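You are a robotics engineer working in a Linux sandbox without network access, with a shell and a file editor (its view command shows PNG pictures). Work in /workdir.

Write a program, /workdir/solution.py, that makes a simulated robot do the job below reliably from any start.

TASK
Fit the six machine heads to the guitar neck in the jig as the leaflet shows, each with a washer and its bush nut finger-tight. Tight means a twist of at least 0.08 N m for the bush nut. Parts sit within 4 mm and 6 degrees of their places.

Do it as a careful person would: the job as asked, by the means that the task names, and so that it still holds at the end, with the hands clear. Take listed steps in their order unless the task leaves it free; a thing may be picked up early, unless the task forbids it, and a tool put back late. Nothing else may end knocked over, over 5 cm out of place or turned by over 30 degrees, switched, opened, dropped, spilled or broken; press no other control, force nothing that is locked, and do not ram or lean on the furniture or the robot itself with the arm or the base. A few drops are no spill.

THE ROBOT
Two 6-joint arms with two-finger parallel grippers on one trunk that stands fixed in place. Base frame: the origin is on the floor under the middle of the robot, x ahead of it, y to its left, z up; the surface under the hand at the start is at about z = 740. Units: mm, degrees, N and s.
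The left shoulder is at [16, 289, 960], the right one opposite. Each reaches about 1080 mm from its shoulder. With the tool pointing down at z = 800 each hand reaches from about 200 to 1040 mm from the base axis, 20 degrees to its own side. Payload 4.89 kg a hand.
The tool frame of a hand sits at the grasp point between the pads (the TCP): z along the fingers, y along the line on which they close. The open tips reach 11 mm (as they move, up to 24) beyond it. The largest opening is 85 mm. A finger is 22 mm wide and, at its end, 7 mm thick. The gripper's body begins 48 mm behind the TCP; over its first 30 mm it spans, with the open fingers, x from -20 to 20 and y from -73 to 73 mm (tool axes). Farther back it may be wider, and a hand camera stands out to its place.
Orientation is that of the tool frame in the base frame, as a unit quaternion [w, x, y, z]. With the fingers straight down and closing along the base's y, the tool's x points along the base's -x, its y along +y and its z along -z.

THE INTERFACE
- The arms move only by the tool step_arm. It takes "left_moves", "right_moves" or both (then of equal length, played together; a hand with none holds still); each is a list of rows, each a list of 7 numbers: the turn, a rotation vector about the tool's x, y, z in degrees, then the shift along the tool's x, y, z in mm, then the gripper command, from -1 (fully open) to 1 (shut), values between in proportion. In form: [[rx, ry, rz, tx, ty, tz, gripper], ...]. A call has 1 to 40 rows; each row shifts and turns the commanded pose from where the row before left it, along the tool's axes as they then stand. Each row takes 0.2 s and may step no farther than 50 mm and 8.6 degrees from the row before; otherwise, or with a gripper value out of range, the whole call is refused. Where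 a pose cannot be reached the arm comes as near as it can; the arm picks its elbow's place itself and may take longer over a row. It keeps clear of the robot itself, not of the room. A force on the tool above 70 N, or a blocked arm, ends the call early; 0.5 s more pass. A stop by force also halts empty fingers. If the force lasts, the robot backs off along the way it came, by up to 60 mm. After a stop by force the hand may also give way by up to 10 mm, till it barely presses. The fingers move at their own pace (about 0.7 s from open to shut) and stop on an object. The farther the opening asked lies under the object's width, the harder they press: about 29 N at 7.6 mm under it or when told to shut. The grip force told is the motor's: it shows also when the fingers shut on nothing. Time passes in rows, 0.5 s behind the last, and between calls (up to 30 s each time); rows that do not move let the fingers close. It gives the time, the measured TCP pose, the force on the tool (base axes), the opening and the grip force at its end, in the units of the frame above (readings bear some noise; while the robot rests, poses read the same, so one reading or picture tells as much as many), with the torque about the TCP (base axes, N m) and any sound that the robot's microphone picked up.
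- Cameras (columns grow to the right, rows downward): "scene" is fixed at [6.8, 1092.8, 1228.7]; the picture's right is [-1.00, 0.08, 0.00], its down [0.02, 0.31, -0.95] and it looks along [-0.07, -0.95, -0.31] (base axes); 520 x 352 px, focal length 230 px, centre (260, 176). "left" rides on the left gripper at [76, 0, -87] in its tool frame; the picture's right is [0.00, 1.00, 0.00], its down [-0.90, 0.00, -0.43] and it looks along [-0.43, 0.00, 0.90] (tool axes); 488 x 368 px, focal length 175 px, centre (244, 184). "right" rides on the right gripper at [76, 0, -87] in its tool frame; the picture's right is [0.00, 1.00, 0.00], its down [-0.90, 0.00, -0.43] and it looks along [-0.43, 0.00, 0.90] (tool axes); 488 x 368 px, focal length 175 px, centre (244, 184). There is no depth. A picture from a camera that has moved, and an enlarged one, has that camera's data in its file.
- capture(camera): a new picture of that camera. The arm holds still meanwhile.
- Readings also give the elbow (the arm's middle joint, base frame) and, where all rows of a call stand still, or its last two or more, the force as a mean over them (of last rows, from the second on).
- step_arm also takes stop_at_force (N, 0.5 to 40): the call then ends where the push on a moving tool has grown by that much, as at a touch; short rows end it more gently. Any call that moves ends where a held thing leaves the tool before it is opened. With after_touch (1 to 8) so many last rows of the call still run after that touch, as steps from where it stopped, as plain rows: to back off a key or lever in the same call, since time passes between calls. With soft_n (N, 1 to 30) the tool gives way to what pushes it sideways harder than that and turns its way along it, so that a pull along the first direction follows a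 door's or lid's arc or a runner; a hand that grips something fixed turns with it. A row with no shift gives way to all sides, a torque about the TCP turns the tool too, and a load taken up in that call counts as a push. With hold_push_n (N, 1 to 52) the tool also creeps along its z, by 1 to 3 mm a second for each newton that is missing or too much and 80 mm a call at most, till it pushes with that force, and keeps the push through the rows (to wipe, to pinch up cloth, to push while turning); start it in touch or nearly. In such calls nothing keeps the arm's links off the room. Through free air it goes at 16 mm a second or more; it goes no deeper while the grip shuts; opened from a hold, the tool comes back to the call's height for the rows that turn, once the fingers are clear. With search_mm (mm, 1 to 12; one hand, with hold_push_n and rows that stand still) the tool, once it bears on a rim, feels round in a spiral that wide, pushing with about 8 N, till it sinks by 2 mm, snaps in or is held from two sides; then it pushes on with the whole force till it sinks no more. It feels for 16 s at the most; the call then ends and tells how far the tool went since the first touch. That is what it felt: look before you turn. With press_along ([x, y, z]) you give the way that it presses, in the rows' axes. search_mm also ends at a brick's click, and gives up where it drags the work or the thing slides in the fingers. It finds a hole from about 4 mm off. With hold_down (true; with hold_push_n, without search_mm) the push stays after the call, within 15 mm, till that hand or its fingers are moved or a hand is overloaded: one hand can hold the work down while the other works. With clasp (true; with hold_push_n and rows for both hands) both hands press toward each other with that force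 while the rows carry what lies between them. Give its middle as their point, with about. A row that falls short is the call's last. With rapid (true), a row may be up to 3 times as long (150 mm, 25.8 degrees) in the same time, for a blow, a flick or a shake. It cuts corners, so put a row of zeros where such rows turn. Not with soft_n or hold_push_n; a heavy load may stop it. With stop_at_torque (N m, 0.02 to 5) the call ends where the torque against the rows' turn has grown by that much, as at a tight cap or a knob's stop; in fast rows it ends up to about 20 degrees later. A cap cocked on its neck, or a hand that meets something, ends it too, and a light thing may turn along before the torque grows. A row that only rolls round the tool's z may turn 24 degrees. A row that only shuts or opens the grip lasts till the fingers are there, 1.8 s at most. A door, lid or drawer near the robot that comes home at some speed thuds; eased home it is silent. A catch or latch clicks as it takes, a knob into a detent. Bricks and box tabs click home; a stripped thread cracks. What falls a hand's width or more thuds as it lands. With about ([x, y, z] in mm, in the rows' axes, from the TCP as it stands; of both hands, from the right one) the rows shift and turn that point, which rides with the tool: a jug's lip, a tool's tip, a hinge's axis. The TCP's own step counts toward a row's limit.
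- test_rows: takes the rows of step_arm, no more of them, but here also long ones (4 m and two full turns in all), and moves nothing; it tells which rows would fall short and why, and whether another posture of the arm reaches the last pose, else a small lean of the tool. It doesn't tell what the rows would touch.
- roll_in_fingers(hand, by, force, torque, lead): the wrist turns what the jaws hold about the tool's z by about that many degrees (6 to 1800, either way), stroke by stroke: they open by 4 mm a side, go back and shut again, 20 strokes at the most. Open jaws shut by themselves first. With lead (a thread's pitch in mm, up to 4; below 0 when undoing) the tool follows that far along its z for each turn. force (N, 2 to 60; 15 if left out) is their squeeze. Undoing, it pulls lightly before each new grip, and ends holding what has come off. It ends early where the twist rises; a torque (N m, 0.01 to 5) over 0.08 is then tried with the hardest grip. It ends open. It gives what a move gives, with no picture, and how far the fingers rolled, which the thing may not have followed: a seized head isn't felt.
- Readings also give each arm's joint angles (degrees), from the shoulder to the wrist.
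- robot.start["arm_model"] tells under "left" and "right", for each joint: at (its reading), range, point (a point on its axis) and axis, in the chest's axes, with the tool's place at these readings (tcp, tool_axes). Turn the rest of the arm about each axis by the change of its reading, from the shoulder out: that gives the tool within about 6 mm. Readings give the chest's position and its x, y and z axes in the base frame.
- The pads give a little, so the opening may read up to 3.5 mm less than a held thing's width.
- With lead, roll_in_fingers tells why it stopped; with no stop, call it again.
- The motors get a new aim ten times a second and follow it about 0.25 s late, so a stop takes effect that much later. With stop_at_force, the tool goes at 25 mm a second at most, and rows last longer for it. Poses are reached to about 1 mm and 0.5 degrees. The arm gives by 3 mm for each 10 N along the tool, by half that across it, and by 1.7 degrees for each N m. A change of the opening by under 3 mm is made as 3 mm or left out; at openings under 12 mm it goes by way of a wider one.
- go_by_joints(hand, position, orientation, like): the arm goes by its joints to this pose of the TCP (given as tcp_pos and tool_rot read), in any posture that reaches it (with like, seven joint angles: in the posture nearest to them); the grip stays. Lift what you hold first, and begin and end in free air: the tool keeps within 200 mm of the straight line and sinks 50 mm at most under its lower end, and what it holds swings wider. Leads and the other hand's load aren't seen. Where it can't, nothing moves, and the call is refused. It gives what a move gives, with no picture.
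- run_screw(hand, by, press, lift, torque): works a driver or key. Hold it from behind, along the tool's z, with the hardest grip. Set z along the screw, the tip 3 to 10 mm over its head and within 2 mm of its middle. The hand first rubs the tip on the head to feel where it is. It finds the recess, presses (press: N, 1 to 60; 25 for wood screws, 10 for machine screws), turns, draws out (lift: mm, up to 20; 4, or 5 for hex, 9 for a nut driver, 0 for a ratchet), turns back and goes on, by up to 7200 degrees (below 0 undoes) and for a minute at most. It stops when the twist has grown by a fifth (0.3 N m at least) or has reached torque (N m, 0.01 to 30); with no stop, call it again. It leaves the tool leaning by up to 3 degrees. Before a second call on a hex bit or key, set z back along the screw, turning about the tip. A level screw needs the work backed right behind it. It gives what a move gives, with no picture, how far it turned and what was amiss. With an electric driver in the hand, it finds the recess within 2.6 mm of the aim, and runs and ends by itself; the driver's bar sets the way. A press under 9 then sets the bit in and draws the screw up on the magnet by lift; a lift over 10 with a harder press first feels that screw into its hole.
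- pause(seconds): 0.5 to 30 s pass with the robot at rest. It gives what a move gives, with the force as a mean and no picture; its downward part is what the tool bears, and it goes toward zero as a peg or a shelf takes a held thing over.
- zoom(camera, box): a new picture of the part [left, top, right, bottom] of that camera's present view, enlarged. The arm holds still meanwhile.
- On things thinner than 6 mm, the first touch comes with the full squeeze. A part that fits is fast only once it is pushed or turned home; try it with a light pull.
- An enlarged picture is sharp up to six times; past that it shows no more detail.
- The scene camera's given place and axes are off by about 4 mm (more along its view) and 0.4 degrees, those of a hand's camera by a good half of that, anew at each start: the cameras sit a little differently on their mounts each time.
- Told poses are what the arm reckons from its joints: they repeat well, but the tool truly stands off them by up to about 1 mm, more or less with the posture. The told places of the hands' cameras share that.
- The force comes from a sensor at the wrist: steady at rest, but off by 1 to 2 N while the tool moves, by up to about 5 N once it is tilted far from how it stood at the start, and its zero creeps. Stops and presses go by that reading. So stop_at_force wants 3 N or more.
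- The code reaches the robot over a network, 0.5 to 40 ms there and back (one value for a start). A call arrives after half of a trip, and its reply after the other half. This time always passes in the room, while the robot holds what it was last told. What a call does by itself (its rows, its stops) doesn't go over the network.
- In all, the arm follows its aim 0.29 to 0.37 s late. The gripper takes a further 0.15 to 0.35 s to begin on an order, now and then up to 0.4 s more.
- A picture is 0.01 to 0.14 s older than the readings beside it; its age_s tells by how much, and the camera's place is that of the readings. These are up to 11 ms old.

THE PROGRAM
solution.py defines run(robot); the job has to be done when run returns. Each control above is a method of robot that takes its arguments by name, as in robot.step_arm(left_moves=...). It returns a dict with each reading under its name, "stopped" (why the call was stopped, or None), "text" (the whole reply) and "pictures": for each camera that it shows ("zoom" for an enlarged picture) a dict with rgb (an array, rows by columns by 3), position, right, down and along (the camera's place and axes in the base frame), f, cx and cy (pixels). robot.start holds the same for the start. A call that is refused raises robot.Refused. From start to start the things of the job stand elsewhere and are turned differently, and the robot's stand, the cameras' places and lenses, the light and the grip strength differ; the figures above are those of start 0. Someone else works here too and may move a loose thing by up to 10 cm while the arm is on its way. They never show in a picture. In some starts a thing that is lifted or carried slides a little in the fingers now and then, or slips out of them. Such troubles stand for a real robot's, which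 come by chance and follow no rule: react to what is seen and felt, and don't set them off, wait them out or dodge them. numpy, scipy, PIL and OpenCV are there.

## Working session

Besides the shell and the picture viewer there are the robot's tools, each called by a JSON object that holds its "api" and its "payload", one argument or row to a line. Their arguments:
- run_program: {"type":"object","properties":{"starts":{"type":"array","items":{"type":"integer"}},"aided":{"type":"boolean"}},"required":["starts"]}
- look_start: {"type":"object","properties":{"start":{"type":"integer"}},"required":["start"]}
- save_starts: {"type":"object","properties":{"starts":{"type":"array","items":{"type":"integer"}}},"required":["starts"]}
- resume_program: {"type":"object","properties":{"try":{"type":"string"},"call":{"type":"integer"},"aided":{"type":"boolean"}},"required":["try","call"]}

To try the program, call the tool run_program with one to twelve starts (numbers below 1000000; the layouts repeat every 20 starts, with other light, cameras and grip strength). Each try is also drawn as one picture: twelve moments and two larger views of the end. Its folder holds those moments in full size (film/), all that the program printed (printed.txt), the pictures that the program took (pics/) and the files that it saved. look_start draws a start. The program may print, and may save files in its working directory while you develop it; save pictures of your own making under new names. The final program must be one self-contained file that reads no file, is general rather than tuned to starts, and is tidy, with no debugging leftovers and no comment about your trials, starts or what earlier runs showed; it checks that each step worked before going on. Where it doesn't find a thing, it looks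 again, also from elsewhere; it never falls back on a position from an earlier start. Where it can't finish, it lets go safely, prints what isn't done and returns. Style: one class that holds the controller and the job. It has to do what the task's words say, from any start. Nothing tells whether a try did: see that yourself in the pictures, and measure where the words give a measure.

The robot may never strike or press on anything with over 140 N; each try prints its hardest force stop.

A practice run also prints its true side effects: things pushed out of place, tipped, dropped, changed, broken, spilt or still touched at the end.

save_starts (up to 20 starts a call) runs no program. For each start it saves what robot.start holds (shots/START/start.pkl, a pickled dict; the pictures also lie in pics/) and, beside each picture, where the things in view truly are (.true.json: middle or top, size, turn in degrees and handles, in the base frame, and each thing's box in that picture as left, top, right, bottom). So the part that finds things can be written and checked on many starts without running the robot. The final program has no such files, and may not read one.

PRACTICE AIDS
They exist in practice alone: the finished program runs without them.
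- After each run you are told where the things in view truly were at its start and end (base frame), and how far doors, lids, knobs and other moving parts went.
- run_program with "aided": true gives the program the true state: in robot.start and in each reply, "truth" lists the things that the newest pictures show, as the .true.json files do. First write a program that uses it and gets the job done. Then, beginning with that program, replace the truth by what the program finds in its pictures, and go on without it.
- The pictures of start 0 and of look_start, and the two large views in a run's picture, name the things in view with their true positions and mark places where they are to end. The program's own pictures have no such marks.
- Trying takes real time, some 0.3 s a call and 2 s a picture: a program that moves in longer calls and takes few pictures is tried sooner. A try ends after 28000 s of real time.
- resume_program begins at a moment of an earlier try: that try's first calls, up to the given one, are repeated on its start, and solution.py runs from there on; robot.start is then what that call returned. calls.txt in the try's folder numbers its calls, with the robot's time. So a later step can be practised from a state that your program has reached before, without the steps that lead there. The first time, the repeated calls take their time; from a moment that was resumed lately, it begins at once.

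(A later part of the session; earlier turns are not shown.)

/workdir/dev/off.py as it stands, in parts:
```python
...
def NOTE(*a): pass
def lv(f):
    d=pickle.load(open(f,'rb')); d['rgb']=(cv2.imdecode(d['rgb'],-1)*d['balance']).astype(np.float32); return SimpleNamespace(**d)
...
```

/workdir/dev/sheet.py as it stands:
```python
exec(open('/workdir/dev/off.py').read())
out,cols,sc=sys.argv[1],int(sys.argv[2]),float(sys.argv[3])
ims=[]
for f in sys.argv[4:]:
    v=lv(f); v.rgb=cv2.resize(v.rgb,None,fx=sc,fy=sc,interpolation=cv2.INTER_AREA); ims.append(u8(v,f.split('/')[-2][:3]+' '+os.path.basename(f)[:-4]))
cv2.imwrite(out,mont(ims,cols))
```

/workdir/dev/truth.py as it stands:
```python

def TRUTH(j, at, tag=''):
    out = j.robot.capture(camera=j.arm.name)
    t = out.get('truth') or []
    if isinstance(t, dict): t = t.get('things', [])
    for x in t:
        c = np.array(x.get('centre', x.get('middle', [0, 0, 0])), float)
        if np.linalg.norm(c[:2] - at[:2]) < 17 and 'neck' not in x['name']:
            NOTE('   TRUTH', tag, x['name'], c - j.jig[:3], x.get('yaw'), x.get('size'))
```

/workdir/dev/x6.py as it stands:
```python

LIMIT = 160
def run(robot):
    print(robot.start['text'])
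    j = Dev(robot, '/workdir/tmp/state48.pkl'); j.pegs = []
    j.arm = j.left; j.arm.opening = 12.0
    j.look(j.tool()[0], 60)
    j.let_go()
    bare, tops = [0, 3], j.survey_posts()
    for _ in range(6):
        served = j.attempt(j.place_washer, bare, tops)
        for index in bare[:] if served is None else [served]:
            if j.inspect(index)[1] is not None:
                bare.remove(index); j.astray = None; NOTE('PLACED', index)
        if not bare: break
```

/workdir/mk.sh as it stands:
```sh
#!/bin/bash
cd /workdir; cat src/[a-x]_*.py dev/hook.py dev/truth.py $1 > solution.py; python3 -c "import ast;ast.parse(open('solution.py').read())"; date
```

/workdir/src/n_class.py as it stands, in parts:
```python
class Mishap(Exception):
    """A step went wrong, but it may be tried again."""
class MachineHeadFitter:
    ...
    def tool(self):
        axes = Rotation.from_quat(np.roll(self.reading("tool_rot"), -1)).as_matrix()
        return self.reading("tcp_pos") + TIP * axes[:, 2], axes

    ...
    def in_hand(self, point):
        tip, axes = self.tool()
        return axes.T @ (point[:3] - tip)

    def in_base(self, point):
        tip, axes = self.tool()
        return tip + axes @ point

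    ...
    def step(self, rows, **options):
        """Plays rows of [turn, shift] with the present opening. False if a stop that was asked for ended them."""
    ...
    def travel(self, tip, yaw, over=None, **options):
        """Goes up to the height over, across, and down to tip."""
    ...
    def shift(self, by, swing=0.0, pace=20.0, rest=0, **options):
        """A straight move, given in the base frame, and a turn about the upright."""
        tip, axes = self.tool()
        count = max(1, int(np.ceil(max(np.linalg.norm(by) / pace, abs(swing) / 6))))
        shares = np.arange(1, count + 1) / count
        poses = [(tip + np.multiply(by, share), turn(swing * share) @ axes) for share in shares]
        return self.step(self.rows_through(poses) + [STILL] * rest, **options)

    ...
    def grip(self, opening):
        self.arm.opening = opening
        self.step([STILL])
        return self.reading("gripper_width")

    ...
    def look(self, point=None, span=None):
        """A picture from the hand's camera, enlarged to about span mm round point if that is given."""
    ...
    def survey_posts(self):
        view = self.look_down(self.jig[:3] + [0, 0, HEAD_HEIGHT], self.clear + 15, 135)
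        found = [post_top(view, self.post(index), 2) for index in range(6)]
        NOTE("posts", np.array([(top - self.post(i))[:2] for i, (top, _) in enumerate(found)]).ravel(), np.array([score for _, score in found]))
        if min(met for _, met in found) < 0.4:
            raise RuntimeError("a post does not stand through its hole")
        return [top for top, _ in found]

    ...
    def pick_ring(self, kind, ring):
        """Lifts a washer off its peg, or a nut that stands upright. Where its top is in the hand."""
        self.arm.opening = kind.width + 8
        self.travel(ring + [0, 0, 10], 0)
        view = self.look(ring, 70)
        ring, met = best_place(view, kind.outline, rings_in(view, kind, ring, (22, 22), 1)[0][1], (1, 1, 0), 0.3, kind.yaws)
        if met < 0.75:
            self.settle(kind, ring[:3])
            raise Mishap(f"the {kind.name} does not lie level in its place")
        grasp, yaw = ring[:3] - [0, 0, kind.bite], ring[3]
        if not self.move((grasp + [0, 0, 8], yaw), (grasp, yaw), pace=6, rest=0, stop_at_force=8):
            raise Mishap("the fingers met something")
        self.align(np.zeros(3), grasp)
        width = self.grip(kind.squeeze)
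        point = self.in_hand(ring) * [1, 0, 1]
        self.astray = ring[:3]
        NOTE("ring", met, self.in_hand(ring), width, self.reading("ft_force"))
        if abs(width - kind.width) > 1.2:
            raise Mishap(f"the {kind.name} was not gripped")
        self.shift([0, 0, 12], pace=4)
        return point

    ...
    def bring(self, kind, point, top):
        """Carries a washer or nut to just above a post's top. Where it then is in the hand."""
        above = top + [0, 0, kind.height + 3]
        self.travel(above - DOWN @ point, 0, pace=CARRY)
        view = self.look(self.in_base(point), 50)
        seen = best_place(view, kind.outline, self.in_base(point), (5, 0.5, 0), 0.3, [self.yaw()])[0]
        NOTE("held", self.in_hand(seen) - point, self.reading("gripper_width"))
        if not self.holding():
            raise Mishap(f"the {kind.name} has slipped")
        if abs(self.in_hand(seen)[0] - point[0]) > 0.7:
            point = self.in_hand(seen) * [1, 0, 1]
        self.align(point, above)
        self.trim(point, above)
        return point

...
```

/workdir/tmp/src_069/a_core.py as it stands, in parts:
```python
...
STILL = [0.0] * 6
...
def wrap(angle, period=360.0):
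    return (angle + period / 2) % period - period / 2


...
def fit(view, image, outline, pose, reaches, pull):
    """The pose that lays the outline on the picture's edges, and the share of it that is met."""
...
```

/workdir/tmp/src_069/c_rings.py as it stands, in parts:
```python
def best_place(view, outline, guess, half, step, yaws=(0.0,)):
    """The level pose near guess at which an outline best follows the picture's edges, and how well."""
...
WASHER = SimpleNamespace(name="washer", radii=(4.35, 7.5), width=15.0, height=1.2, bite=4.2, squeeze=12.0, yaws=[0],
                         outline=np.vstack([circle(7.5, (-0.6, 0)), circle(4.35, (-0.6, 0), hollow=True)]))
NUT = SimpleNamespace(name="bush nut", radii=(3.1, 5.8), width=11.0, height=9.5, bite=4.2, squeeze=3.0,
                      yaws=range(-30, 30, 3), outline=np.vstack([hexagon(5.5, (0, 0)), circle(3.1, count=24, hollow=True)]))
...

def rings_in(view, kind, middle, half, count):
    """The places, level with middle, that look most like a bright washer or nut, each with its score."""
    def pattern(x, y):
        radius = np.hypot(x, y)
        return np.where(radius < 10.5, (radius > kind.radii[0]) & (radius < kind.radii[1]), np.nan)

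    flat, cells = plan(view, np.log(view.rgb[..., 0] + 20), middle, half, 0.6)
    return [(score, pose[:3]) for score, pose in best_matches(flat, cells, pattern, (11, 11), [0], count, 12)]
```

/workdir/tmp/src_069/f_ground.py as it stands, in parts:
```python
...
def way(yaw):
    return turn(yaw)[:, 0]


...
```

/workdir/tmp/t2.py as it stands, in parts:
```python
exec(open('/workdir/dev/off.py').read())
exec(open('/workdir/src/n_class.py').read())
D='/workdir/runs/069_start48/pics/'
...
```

```bash
cd /workdir; cat runs/070_start48/log.txt | cut -c1-200; python dev/sheet.py tmp/a.png 3 1 runs/070_start48/v00[0-3]_[a-r]*.pkl runs/070_start48/v*pick_ring.pkl; ls runs/070_start48/v*.pkl | xargs -n1 basename | tr '\n' ' '
```

```text
[375.2 #5] posts [ 0.    0.35 -0.3   0.6  -0.35  0.6   0.35  0.    0.35  0.2   0.25  0.7 ] [0.85 0.58 0.79 0.95 0.91 0.85]
[378.0 #7] rack [-124.88  -25.     -4.     -8.5    -0.     -0.  ] 0.77 washer 2
[380.9 #9] SETTLE -0.28 -1.98
[387.6 #13] MISHAP place_washer the washer does not lie level in its place [-131.75   39.34   -0.4 ] 22.8
[392.6 #17] inspect 0 [2.32 0.15] 0.24
[394.6 #19] inspect 3 [ 0.38 -2.17] 0.23
[397.1 #21] rack [-124.36  -23.82   -4.     -8.55   -0.     -0.  ] 0.78 washer 2
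[399.9 #23] SETTLE -1.24 -2.14
[407.2 #27] MISHAP place_washer the washer does not lie level in its place [-131.31   40.54   -0.6 ] 22.8
[412.1 #31] inspect 0 [ 2.4  -0.07] 0.23
[414.2 #33] inspect 3 [ 2.02 -0.6 ] 0.22
[416.6 #35] rack [-123.95  -22.26   -4.     -8.77   -0.     -0.  ] 0.76 washer 2
[419.3 #37] SETTLE -0.67 -2.17
[426.4 #41] MISHAP place_washer the washer does not lie level in its place [-130.67   42.43   -0.9 ] 23.3
[431.3 #45] inspect 0 [-2.17  2.25] 0.26
[433.4 #47] inspect 3 [ 0.3  -1.95] 0.23
[435.8 #49] rack [-123.35  -20.37   -4.     -8.93   -0.     -0.  ] 0.77 washer 2
[438.5 #51] SETTLE -1.22 -2.26
[446.0 #55] MISHAP place_washer the washer does not lie level in its place [-129.53   43.95   -0.1 ] 23.3
[450.9 #59] inspect 0 [ 2.4  -0.23] 0.22
[452.9 #61] inspect 3 [ 0.15 -2.25] 0.21
[455.4 #63] rack [-122.76  -19.16   -4.     -9.19   -0.     -0.  ] 0.77 washer 2
[458.0 #65] SETTLE -0.84 -2.07
[464.9 #69] MISHAP place_washer the washer does not lie level in its place [-129.35   45.86   -0.3 ] 23.3
[469.8 #73] inspect 0 [ 2.55 -0.08] 0.22
[471.9 #75] inspect 3 [2.1 0.3] 0.22
[474.4 #77] rack [-122.73  -18.92   -4.     -9.26   -0.     -0.  ] 0.78 washer 1
[479.8 #81] ring 0.99 [ 0.44  0.21 -4.1 ] 14.9 [ 0.8 -0.7  0.3]
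[485.5 #84] held [-0.22 -0.   -0.  ] 14.9
[497.2 #95] inspect 0 [ 0.22 -0.07] 0.99
[497.2 #95] PLACED 0
v001_run.pkl v005_survey_posts.pkl v007_survey_rack.pkl v009_pick_ring.pkl v017_inspect.pkl v019_inspect.pkl v021_survey_rack.pkl v023_pick_ring.pkl v031_inspect.pkl v033_inspect.pkl v035_survey_rack.pkl v037_pick_ring.pkl v045_inspect.pkl v047_inspect.pkl v049_survey_rack.pkl v051_pick_ring.pkl v059_inspect.pkl v061_inspect.pkl v063_survey_rack.pkl v065_pick_ring.pkl v073_inspect.pkl v075_inspect.pkl v077_survey_rack.pkl v079_pick_ring.pkl v084_bring.pkl v095_inspect.pkl 
```

View /workdir/tmp/a.png

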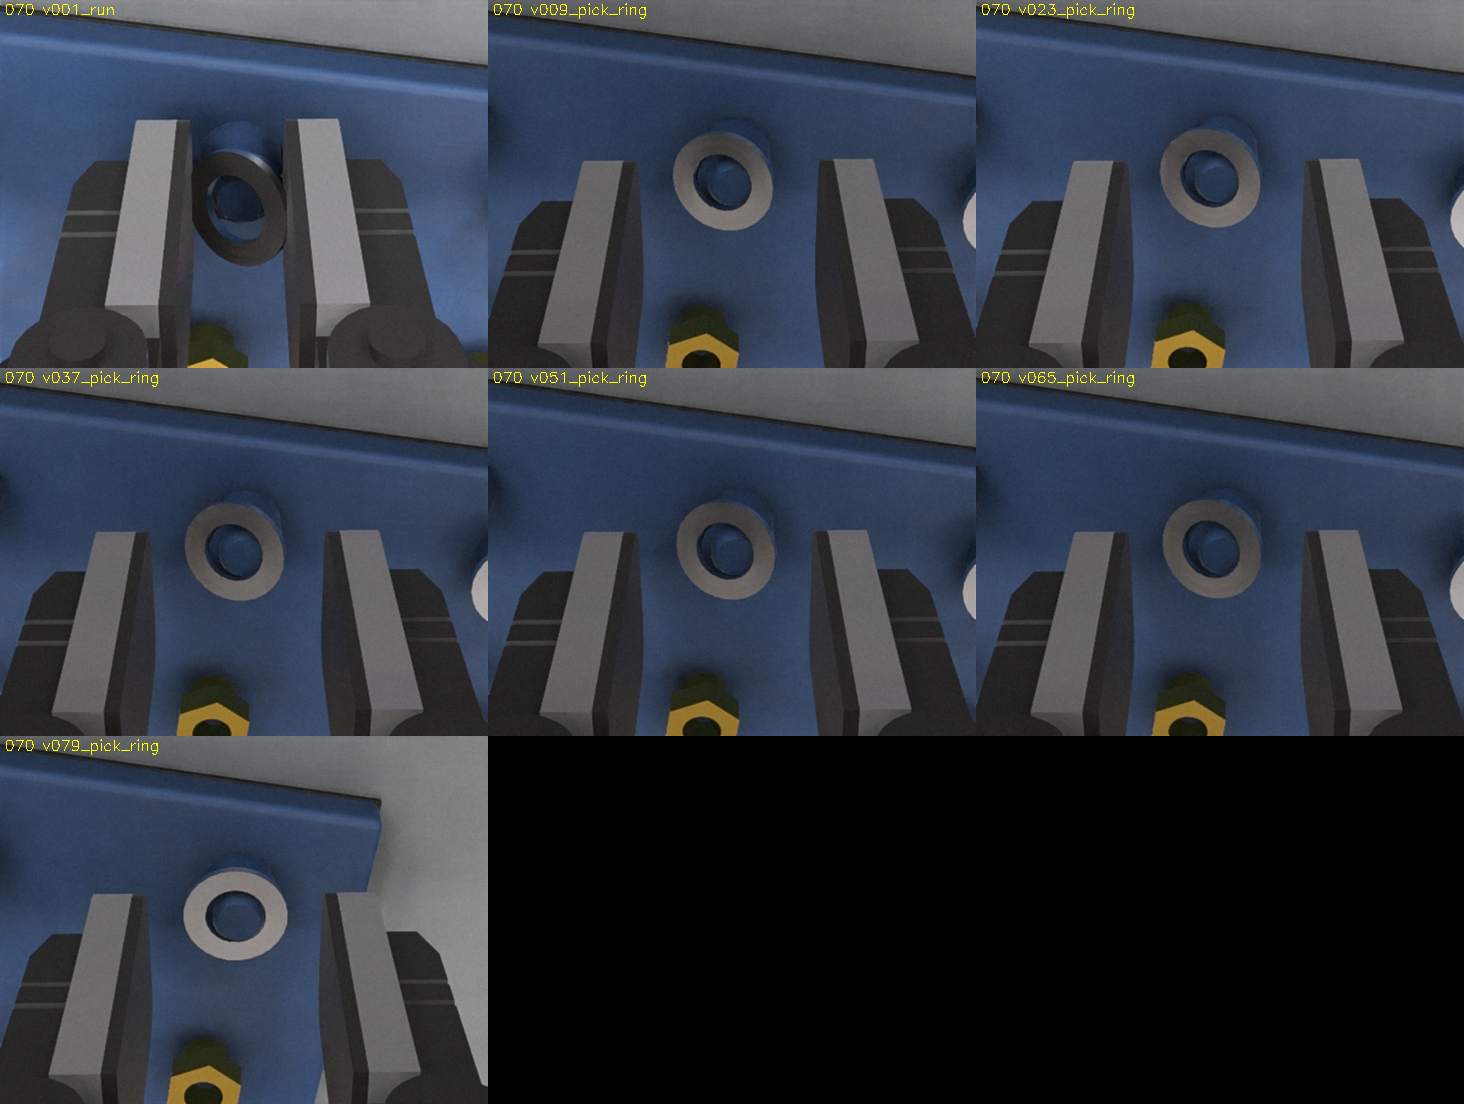

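```bash
cd /workdir && cp tmp/src_069/*.py src/ && python - <<'E'
p='src/c_rings.py'; s=open(p).read()
s=s.replace('''def rings_in(view, kind, middle, half, count):''','''def slanted(outline, slant):
    """A level outline, tipped about its y axis."""
    c, s = np.cos(np.radians(slant)), np.sin(np.radians(slant))
    return outline * [c, 1, 1, c, 1, 1] + np.outer(outline[:, 0], [0, 0, 0, 0, s, s])


def ring_place(view, kind, guess, half, yaws):
    """The pose of a washer or nut near guess, and how well it is seen. A washer may be tipped about the pose's y axis."""
    fits = [best_place(view, kind.outline, guess, half, 0.3, yaws)]
    if kind is WASHER and fits[0][1] < 0.75:
        fits += [best_place(view, slanted(kind.outline, slant), guess, half, 0.3, range(0, 360, 15)) for slant in (15, 25, 35)]
    return max(fits, key=lambda fit: fit[1])


def rings_in(view, kind, middle, half, count):''')
open(p,'w').write(s)
p='src/n_class.py'; s=open(p).read()
s=s.replace('''        ring, met = best_place(view, kind.outline, rings_in(view, kind, ring, (22, 22), 1)[0][1], (1, 1, 0), 0.3, kind.yaws)
        if met < 0.75:
            raise Mishap(f"the {kind.name} has been moved")
        grasp, yaw = ring[:3] - [0, 0, kind.bite], ring[3]
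''','''        ring, met = ring_place(view, kind, rings_in(view, kind, ring, (22, 22), 1)[0][1], (1.5, 1.5, 0), kind.yaws)
        if met < 0.7:
            raise Mishap(f"the {kind.name} has been moved")
        grasp, yaw = ring[:3] - [0, 0, kind.bite], wrap(ring[3], 180)
''')
s=s.replace('''        if abs(width - kind.width) > 1.2:
            raise''','''        NOTE("ring", met, yaw, self.in_hand(ring), width)
        if abs(width - kind.width) > 1.2:
            self.grip(kind.width + 8)
            raise''')
s=s.replace("seen = best_place(view, kind.outline, self.in_base(point), (5, 0.5, 0), 0.3, [self.yaw()])[0]","seen = ring_place(view, kind, self.in_base(point), (5, 0.5, 0), [self.yaw()])[0]")
open(p,'w').write(s)
E
cat > tmp/t3.py <<'E'
exec(open('/workdir/dev/off.py').read())
import time
ims=[]
for f in sorted(glob.glob('/workdir/runs/070_start48/v*pick_ring.pkl')):
    v=lv(f); g=v.tool[0]-[0,0,10]; t=time.time()
    r=rings_in(v,WASHER,g,(22,22),1)[0][1]
    print(f[-20:],ring_place(v,WASHER,r,(1.5,1.5,0),[0]),round(time.time()-t,2),[(s,round(float(best_place(v,slanted(WASHER.outline,s),r,(1.5,1.5,0),0.3,range(0,360,15))[1]),2)) for s in (0,15,20,25,30,35)])
out=[]
for f in sorted(glob.glob('/workdir/runs/06[58]_start4*/v*bring.pkl')):
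    v=lv(f); tip,ax=v.tool; g=tip+ax@[0,0,-4.2]
    a=best_place(v,WASHER.outline,g,(5,.5,0),0.3,[0]); n=best_place(v,NUT.outline,g,(5,.5,0),0.3,[0])
    if a[1]>n[1]:
        b=ring_place(v,WASHER,g,(5,.5,0),[0]); out.append((round(float(a[1]),2),round(float(b[1]),2),round(float(b[0][0]-a[0][0]),1)))
print(out)
E
python tmp/t3.py
```

```text
8/v009_pick_ring.pkl (array([513.701, 193.696, 757.7  ,  75.   ,   0.   ,   0.   ]), np.float64(0.9255615308772698)) 0.46 [(0, 0.62), (15, 0.93), (20, 0.93), (25, 0.91), (30, 0.83), (35, 0.7)]
8/v023_pick_ring.pkl (array([513.648, 194.875, 757.4  ,  60.   ,   0.   ,   0.   ]), np.float64(0.9216007715173659)) 0.35 [(0, 0.63), (15, 0.92), (20, 0.93), (25, 0.91), (30, 0.82), (35, 0.74)]
8/v037_pick_ring.pkl (array([514.976, 196.423, 757.3  ,  60.   ,   0.   ,   0.   ]), np.float64(0.9123369201880859)) 0.43 [(0, 0.65), (15, 0.91), (20, 0.93), (25, 0.91), (30, 0.83), (35, 0.72)]
8/v051_pick_ring.pkl (array([515.221, 198.102, 757.201,  60.   ,   0.   ,   0.   ]), np.float64(0.9159955607004061)) 0.4 [(0, 0.62), (15, 0.89), (20, 0.92), (25, 0.92), (30, 0.83), (35, 0.74)]
8/v065_pick_ring.pkl (array([516.526, 199.525, 757.2  ,  60.   ,   0.   ,   0.   ]), np.float64(0.905652221576038)) 0.41 [(0, 0.61), (15, 0.88), (20, 0.91), (25, 0.91), (30, 0.84), (35, 0.75)]
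8/v079_pick_ring.pkl (array([523.626, 242.727, 757.   ,   0.   ,   0.   ,   0.   ]), np.float64(0.9863447262123716)) 0.08 [(0, 0.99), (15, 0.83), (20, 0.74), (25, 0.68), (30, 0.66), (35, 0.65)]
[(0.79, 0.79, 0.0), (0.77, 0.77, 0.0), (0.71, 0.71, 0.0), (0.84, 0.84, 0.0), (0.71, 0.71, 0.0), (0.76, 0.76, 0.0), (0.77, 0.77, 0.0), (0.81, 0.81, 0.0), (0.77, 0.77, 0.0), (0.84, 0.84, 0.0), (0.7, 0.7, 0.0), (0.47, 0.76, 0.5), (0.78, 0.78, 0.0), (0.88, 0.88, 0.0), (0.78, 0.78, 0.0), (0.8, 0.8, 0.0), (0.73, 0.73, 0.0), (0.83, 0.83, 0.0), (0.75, 0.75, 0.0), (0.86, 0.86, 0.0), (0.7, 0.7, 0.0), (0.82, 0.82, 0.0), (0.59, 0.72, 0.3), (0.81, 0.81, 0.0), (0.57, 0.69, 0.3), (0.77, 0.77, 0.0), (0.76, 0.76, 0.0), (0.71, 0.73, -0.3), (0.69, 0.69, 0.0), (0.83, 0.83, 0.0), (0.74, 0.74, 0.0), (0.79, 0.79, 0.0), (0.81, 0.81, 0.0), (0.85, 0.85, 0.0), (0.81, 0.81, 0.0), (0.81, 0.81, 0.0)]
```

```bash
cd /workdir && sed -i 's/; j.pegs = \[\]//; /print(robot.start/d' dev/x6.py && sed -i 's/range(6)/range(4)/' dev/x6.py && ./mk.sh dev/x6.py
```

```text
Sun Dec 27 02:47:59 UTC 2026
```

{"api": "resume_program", "payload": {
  "try": "069_start48",
  "call": 210
}}

```text
start 48: the program ran to its end; ended at 444 s after 42 calls; force stops 0; side effects: none; picture: runs/071_start48/film.png
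truly, at the start (base frame, mm): guitar neck middle [807.0, -156.0, 779.0], turned -95.0 degrees; machine head middle [578.0, 326.0, 759.0], turned 12.0 degrees; washer middle [521.0, 236.0, 757.0], turned -98.0 degrees; machine head middle [508.0, -73.0, 759.0], turned 109.0 degrees; washer middle [515.0, 195.0, 757.0], turned -98.0 degrees; machine head middle [529.0, -125.0, 759.0], turned -93.0 degrees; washer middle [509.0, 153.0, 757.0], turned -98.0 degrees; machine head middle [508.0, -212.0, 759.0], turned -28.0 degrees; washer middle [502.0, 112.0, 757.0], turned -98.0 degrees; machine head middle [495.0, -443.0, 759.0], turned -48.0 degrees; washer middle [496.0, 70.0, 757.0], turned -98.0 degrees; machine head middle [522.0, -336.0, 759.0], turned -137.0 degrees; washer middle [490.0, 29.0, 757.0], turned -98.0 degrees; bush nut middle [548.0, 190.0, 753.0], turned -98.0 degrees; bush nut middle [542.0, 148.0, 753.0], turned -98.0 degrees; bush nut middle [536.0, 107.0, 753.0], turned -98.0 degrees
truly, at the end (base frame, mm): guitar neck middle [647.0, -80.0, 777.0], turned -90.0 degrees; machine head middle [608.0, 201.0, 771.0], turned 90.0 degrees; washer middle [622.0, 200.0, 778.0], turned -98.0 degrees; washer middle [674.0, 200.0, 778.0], turned -170.0 degrees; machine head middle [608.0, 115.0, 771.0], turned 90.0 degrees; washer middle [621.0, 114.0, 778.0], turned -99.0 degrees; bush nut middle [548.0, 191.0, 753.0], turned -98.0 degrees; bush nut middle [542.0, 149.0, 753.0], turned -99.0 degrees; bush nut middle [536.0, 108.0, 753.0], turned -98.0 degrees; bush nut middle [530.0, 66.0, 753.0], turned -98.0 degrees; bush nut middle [524.0, 24.0, 753.0], turned -98.0 degrees; peg board middle [522.0, 131.0, 749.0], turned -98.0 degrees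; white parts box lid flap middle [652.0, 415.0, 741.0], turned to 0.0 degrees (shut 90.0, open 0.0); white parts box left lid wing middle [754.0, 509.0, 741.0], turned to 0.0 degrees (shut 90.0, open 0.0); white parts box lid middle [652.0, 512.0, 741.0], turned to 0.0 degrees (shut 90.0, open 0.0); leaflet middle [995.0, 25.0, 873.0], turned -89.0 degrees
truly, parts that move: white parts box lid flap turns from 90 (shut) to 0 (open) degrees: 0 at the start, 0 to 0 on the way, 0 at the end; white parts box right lid wing turns from 90 (shut) to 0 (open) degrees: 0 at the start, 0 to 0 on the way, 0 at the end; white parts box lid turns from 90 (shut) to 0 (open) degrees: 0 at the start, 0 to 0 on the way, 0 at the end; white parts box left lid wing turns from 90 (shut) to 0 (open) degrees: 0 at the start, 0 to 0 on the way, 0 at the end
[416.5 #24] PLACED 0
[444.2 #42] PLACED 3
```

```bash
cd /workdir && cp dev/x6.py dev/x7.py && python - <<'E'
p='dev/x7.py'; s=open(p).read()
s=s.replace("LIMIT = 160","LIMIT = 210").replace("    bare, tops = [0, 3], j.survey_posts()\n","""    c = np.array([513.7, 193.7, 758.6])
    j.arm.opening = 0.0
    j.travel(c + 17 * way(65), -25)
    j.shift(-9.5 * way(65), pace=1)
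    j.shift([0, 0, 10]); j.arm.opening = 30.0; j.step([STILL] * 3); j.look(c, 70)
    bare, tops = [0, 3], j.survey_posts()
    j.astray = c
""").replace("range(4)","range(1)")
open(p,'w').write(s)
E
./mk.sh dev/x7.py
```

```text
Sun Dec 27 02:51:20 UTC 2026
```

{"api": "resume_program", "payload": {
  "try": "069_start48",
  "call": 210
}}

```text
start 48: the program ran to its end; ended at 413 s after 28 calls; force stops 0; side effects: none; picture: runs/072_start48/film.png
truly, at the start (base frame, mm): guitar neck middle [807.0, -156.0, 779.0], turned -95.0 degrees; machine head middle [578.0, 326.0, 759.0], turned 12.0 degrees; washer middle [521.0, 236.0, 757.0], turned -98.0 degrees; machine head middle [508.0, -73.0, 759.0], turned 109.0 degrees; washer middle [515.0, 195.0, 757.0], turned -98.0 degrees; machine head middle [529.0, -125.0, 759.0], turned -93.0 degrees; washer middle [509.0, 153.0, 757.0], turned -98.0 degrees; machine head middle [508.0, -212.0, 759.0], turned -28.0 degrees; washer middle [502.0, 112.0, 757.0], turned -98.0 degrees; machine head middle [495.0, -443.0, 759.0], turned -48.0 degrees; washer middle [496.0, 70.0, 757.0], turned -98.0 degrees; machine head middle [522.0, -336.0, 759.0], turned -137.0 degrees; washer middle [490.0, 29.0, 757.0], turned -98.0 degrees; bush nut middle [548.0, 190.0, 753.0], turned -98.0 degrees; bush nut middle [542.0, 148.0, 753.0], turned -98.0 degrees; bush nut middle [536.0, 107.0, 753.0], turned -98.0 degrees
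truly, at the end (base frame, mm): guitar neck middle [647.0, -80.0, 777.0], turned -90.0 degrees; machine head middle [608.0, 201.0, 771.0], turned 90.0 degrees; washer middle [521.0, 237.0, 757.0], turned -98.0 degrees; washer middle [673.0, 200.0, 778.0], turned -116.0 degrees; machine head middle [687.0, 198.0, 771.0], turned -90.0 degrees; machine head middle [608.0, 115.0, 771.0], turned 90.0 degrees; washer middle [621.0, 114.0, 778.0], turned -99.0 degrees; bush nut middle [548.0, 191.0, 753.0], turned -98.0 degrees; bush nut middle [542.0, 149.0, 753.0], turned -98.0 degrees; bush nut middle [536.0, 108.0, 753.0], turned -98.0 degrees; bush nut middle [530.0, 66.0, 753.0], turned -98.0 degrees; bush nut middle [524.0, 25.0, 753.0], turned -98.0 degrees; peg board middle [522.0, 131.0, 749.0], turned -98.0 degrees; white parts box lid flap middle [652.0, 415.0, 741.0], turned to 0.0 degrees (shut 90.0, open 0.0); leaflet middle [995.0, 25.0, 873.0], turned -89.0 degrees; white parts box left lid wing middle [754.0, 509.0, 741.0], turned to 0.0 degrees (shut 90.0, open 0.0)
truly, parts that move: white parts box lid flap turns from 90 (shut) to 0 (open) degrees: 0 at the start, 0 to 0 on the way, 0 at the end; white parts box right lid wing turns from 90 (shut) to 0 (open) degrees: 0 at the start, 0 to 0 on the way, 0 at the end; white parts box lid turns from 90 (shut) to 0 (open) degrees: 0 at the start, 0 to 0 on the way, 0 at the end; white parts box left lid wing turns from 90 (shut) to 0 (open) degrees: 0 at the start, 0 to 0 on the way, 0 at the end
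[412.6 #28] PLACED 0
```

```bash
cd /workdir && python - <<'E'
p='dev/x7.py'; s=open(p).read()
a=s.index("    j.arm.opening = 0.0\n"); b=s.index("    bare, tops")
s=s[:a]+"""    j.pick_ring(WASHER, np.array([513.7, 193.7, 757.3]))
    j.shift([-6, -4, -8], pace=3); j.grip(30.0)
    j.shift([0, 0, 10]); j.step([STILL] * 3); j.look(c, 70)
"""+s[b:]
open(p,'w').write(s)
E
cat dev/x7.py; ./mk.sh dev/x7.py
```

```text
LIMIT = 210
def run(robot):
    j = Dev(robot, '/workdir/tmp/state48.pkl')
    j.arm = j.left; j.arm.opening = 12.0
    j.look(j.tool()[0], 60)
    j.let_go()
    c = np.array([513.7, 193.7, 758.6])
    j.pick_ring(WASHER, np.array([513.7, 193.7, 757.3]))
    j.shift([-6, -4, -8], pace=3); j.grip(30.0)
    j.shift([0, 0, 10]); j.step([STILL] * 3); j.look(c, 70)
    bare, tops = [0, 3], j.survey_posts()
    j.astray = c
    for _ in range(1):
        served = j.attempt(j.place_washer, bare, tops)
        for index in bare[:] if served is None else [served]:
            if j.inspect(index)[1] is not None:
                bare.remove(index); j.astray = None; NOTE('PLACED', index)
        if not bare: break
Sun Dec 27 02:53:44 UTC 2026
```

{"api": "resume_program", "payload": {
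  "try": "069_start48",
  "call": 210
}}

```text
start 48: the program ran to its end; ended at 623 s after 137 calls; force stops 0; side effects: none; picture: runs/073_start48/film.png
truly, at the start (base frame, mm): guitar neck middle [807.0, -156.0, 779.0], turned -95.0 degrees; machine head middle [578.0, 326.0, 759.0], turned 12.0 degrees; washer middle [521.0, 236.0, 757.0], turned -98.0 degrees; machine head middle [508.0, -73.0, 759.0], turned 109.0 degrees; washer middle [515.0, 195.0, 757.0], turned -98.0 degrees; machine head middle [529.0, -125.0, 759.0], turned -93.0 degrees; washer middle [509.0, 153.0, 757.0], turned -98.0 degrees; machine head middle [508.0, -212.0, 759.0], turned -28.0 degrees; washer middle [502.0, 112.0, 757.0], turned -98.0 degrees; machine head middle [495.0, -443.0, 759.0], turned -48.0 degrees; washer middle [496.0, 70.0, 757.0], turned -98.0 degrees; machine head middle [522.0, -336.0, 759.0], turned -137.0 degrees; washer middle [490.0, 29.0, 757.0], turned -98.0 degrees; bush nut middle [548.0, 190.0, 753.0], turned -98.0 degrees; bush nut middle [542.0, 148.0, 753.0], turned -98.0 degrees; bush nut middle [536.0, 107.0, 753.0], turned -98.0 degrees
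truly, at the end (base frame, mm): guitar neck middle [647.0, -80.0, 777.0], turned -90.0 degrees; machine head middle [608.0, 201.0, 771.0], turned 90.0 degrees; washer middle [520.0, 238.0, 757.0], turned -98.0 degrees; washer middle [621.0, 200.0, 778.0], turned 97.0 degrees; machine head middle [608.0, 115.0, 771.0], turned 90.0 degrees; washer middle [621.0, 114.0, 778.0], turned -99.0 degrees; bush nut middle [548.0, 191.0, 753.0], turned -98.0 degrees; bush nut middle [542.0, 150.0, 753.0], turned -98.0 degrees; bush nut middle [536.0, 108.0, 753.0], turned -98.0 degrees; bush nut middle [530.0, 67.0, 753.0], turned -98.0 degrees; bush nut middle [523.0, 25.0, 753.0], turned -98.0 degrees; peg board middle [522.0, 131.0, 749.0], turned -98.0 degrees; white parts box lid flap middle [652.0, 415.0, 741.0], turned to 0.0 degrees (shut 90.0, open 0.0); white parts box left lid wing middle [754.0, 509.0, 741.0], turned to 0.0 degrees (shut 90.0, open 0.0); white parts box lid middle [652.0, 512.0, 741.0], turned to 0.0 degrees (shut 90.0, open 0.0); leaflet middle [995.0, 25.0, 873.0], turned -89.0 degrees
truly, parts that move: white parts box lid flap turns from 90 (shut) to 0 (open) degrees: 0 at the start, 0 to 0 on the way, 0 at the end; white parts box right lid wing turns from 90 (shut) to 0 (open) degrees: 0 at the start, 0 to 0 on the way, 0 at the end; white parts box lid turns from 90 (shut) to 0 (open) degrees: 0 at the start, 0 to 0 on the way, 0 at the end; white parts box left lid wing turns from 90 (shut) to 0 (open) degrees: 0 at the start, 0 to 0 on the way, 0 at the end; white parts box right back ear turns from 90 (shut) to 0 (open) degrees: 0 at the start, 0 to 0 on the way, 0 at the end; white parts box back wall turns from 90 (shut) to 0 (open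) degrees: -0 at the start, -0 to -0 on the way, -0 at the end
[416.0 #33] STRAY washer [-140.81   34.1     1.  ] 8.0
[458.6 #56] STRAY washer [-118.62  176.43  -11.  ] 0.0
[623.1 #137] PLACED 3
```

```bash
cd /workdir && python mkfinal.py solution.py && rm -rf tmp/src_074 && cp -r src tmp/src_074 && cp solution.py tmp/final_074.py && diff tmp/final_069.py solution.py
```

```text
unused: ['__init__']
free in search {'field', 'view', 'outline'}
free in pattern {'kind'}
free in room {'across', 'along'}
1741 lines; longest 129
326a327,340
> def slanted(outline, slant):
>     """A level outline, tipped about its y axis."""
>     c, s = np.cos(np.radians(slant)), np.sin(np.radians(slant))
>     return outline * [c, 1, 1, c, 1, 1] + np.outer(outline[:, 0], [0, 0, 0, 0, s, s])
> 
> 
> def ring_place(view, kind, guess, half, yaws):
>     """The pose of a washer or nut near guess, and how well it is seen. A washer may be tipped about the pose's y axis."""
>     fits = [best_place(view, kind.outline, guess, half, 0.3, yaws)]
>     if kind is WASHER and fits[0][1] < 0.75:
>         fits += [best_place(view, slanted(kind.outline, slant), guess, half, 0.3, range(0, 360, 15)) for slant in (15, 25, 35)]
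>     return max(fits, key=lambda fit: fit[1])
> 
> 
1199,1200c1213,1214
<         ring, met = best_place(view, kind.outline, rings_in(view, kind, ring, (22, 22), 1)[0][1], (1, 1, 0), 0.3, kind.yaws)
<         if met < 0.75:
---
>         ring, met = ring_place(view, kind, rings_in(view, kind, ring, (22, 22), 1)[0][1], (1.5, 1.5, 0), kind.yaws)
>         if met < 0.7:
1202c1216
<         grasp, yaw = ring[:3] - [0, 0, kind.bite], ring[3]
---
>         grasp, yaw = ring[:3] - [0, 0, kind.bite], wrap(ring[3], 180)
1209a1224
>             self.grip(kind.width + 8)
1227c1242
<         seen = best_place(view, kind.outline, self.in_base(point), (5, 0.5, 0), 0.3, [self.yaw()])[0]
---
>         seen = ring_place(view, kind, self.in_base(point), (5, 0.5, 0), [self.yaw()])[0]
```

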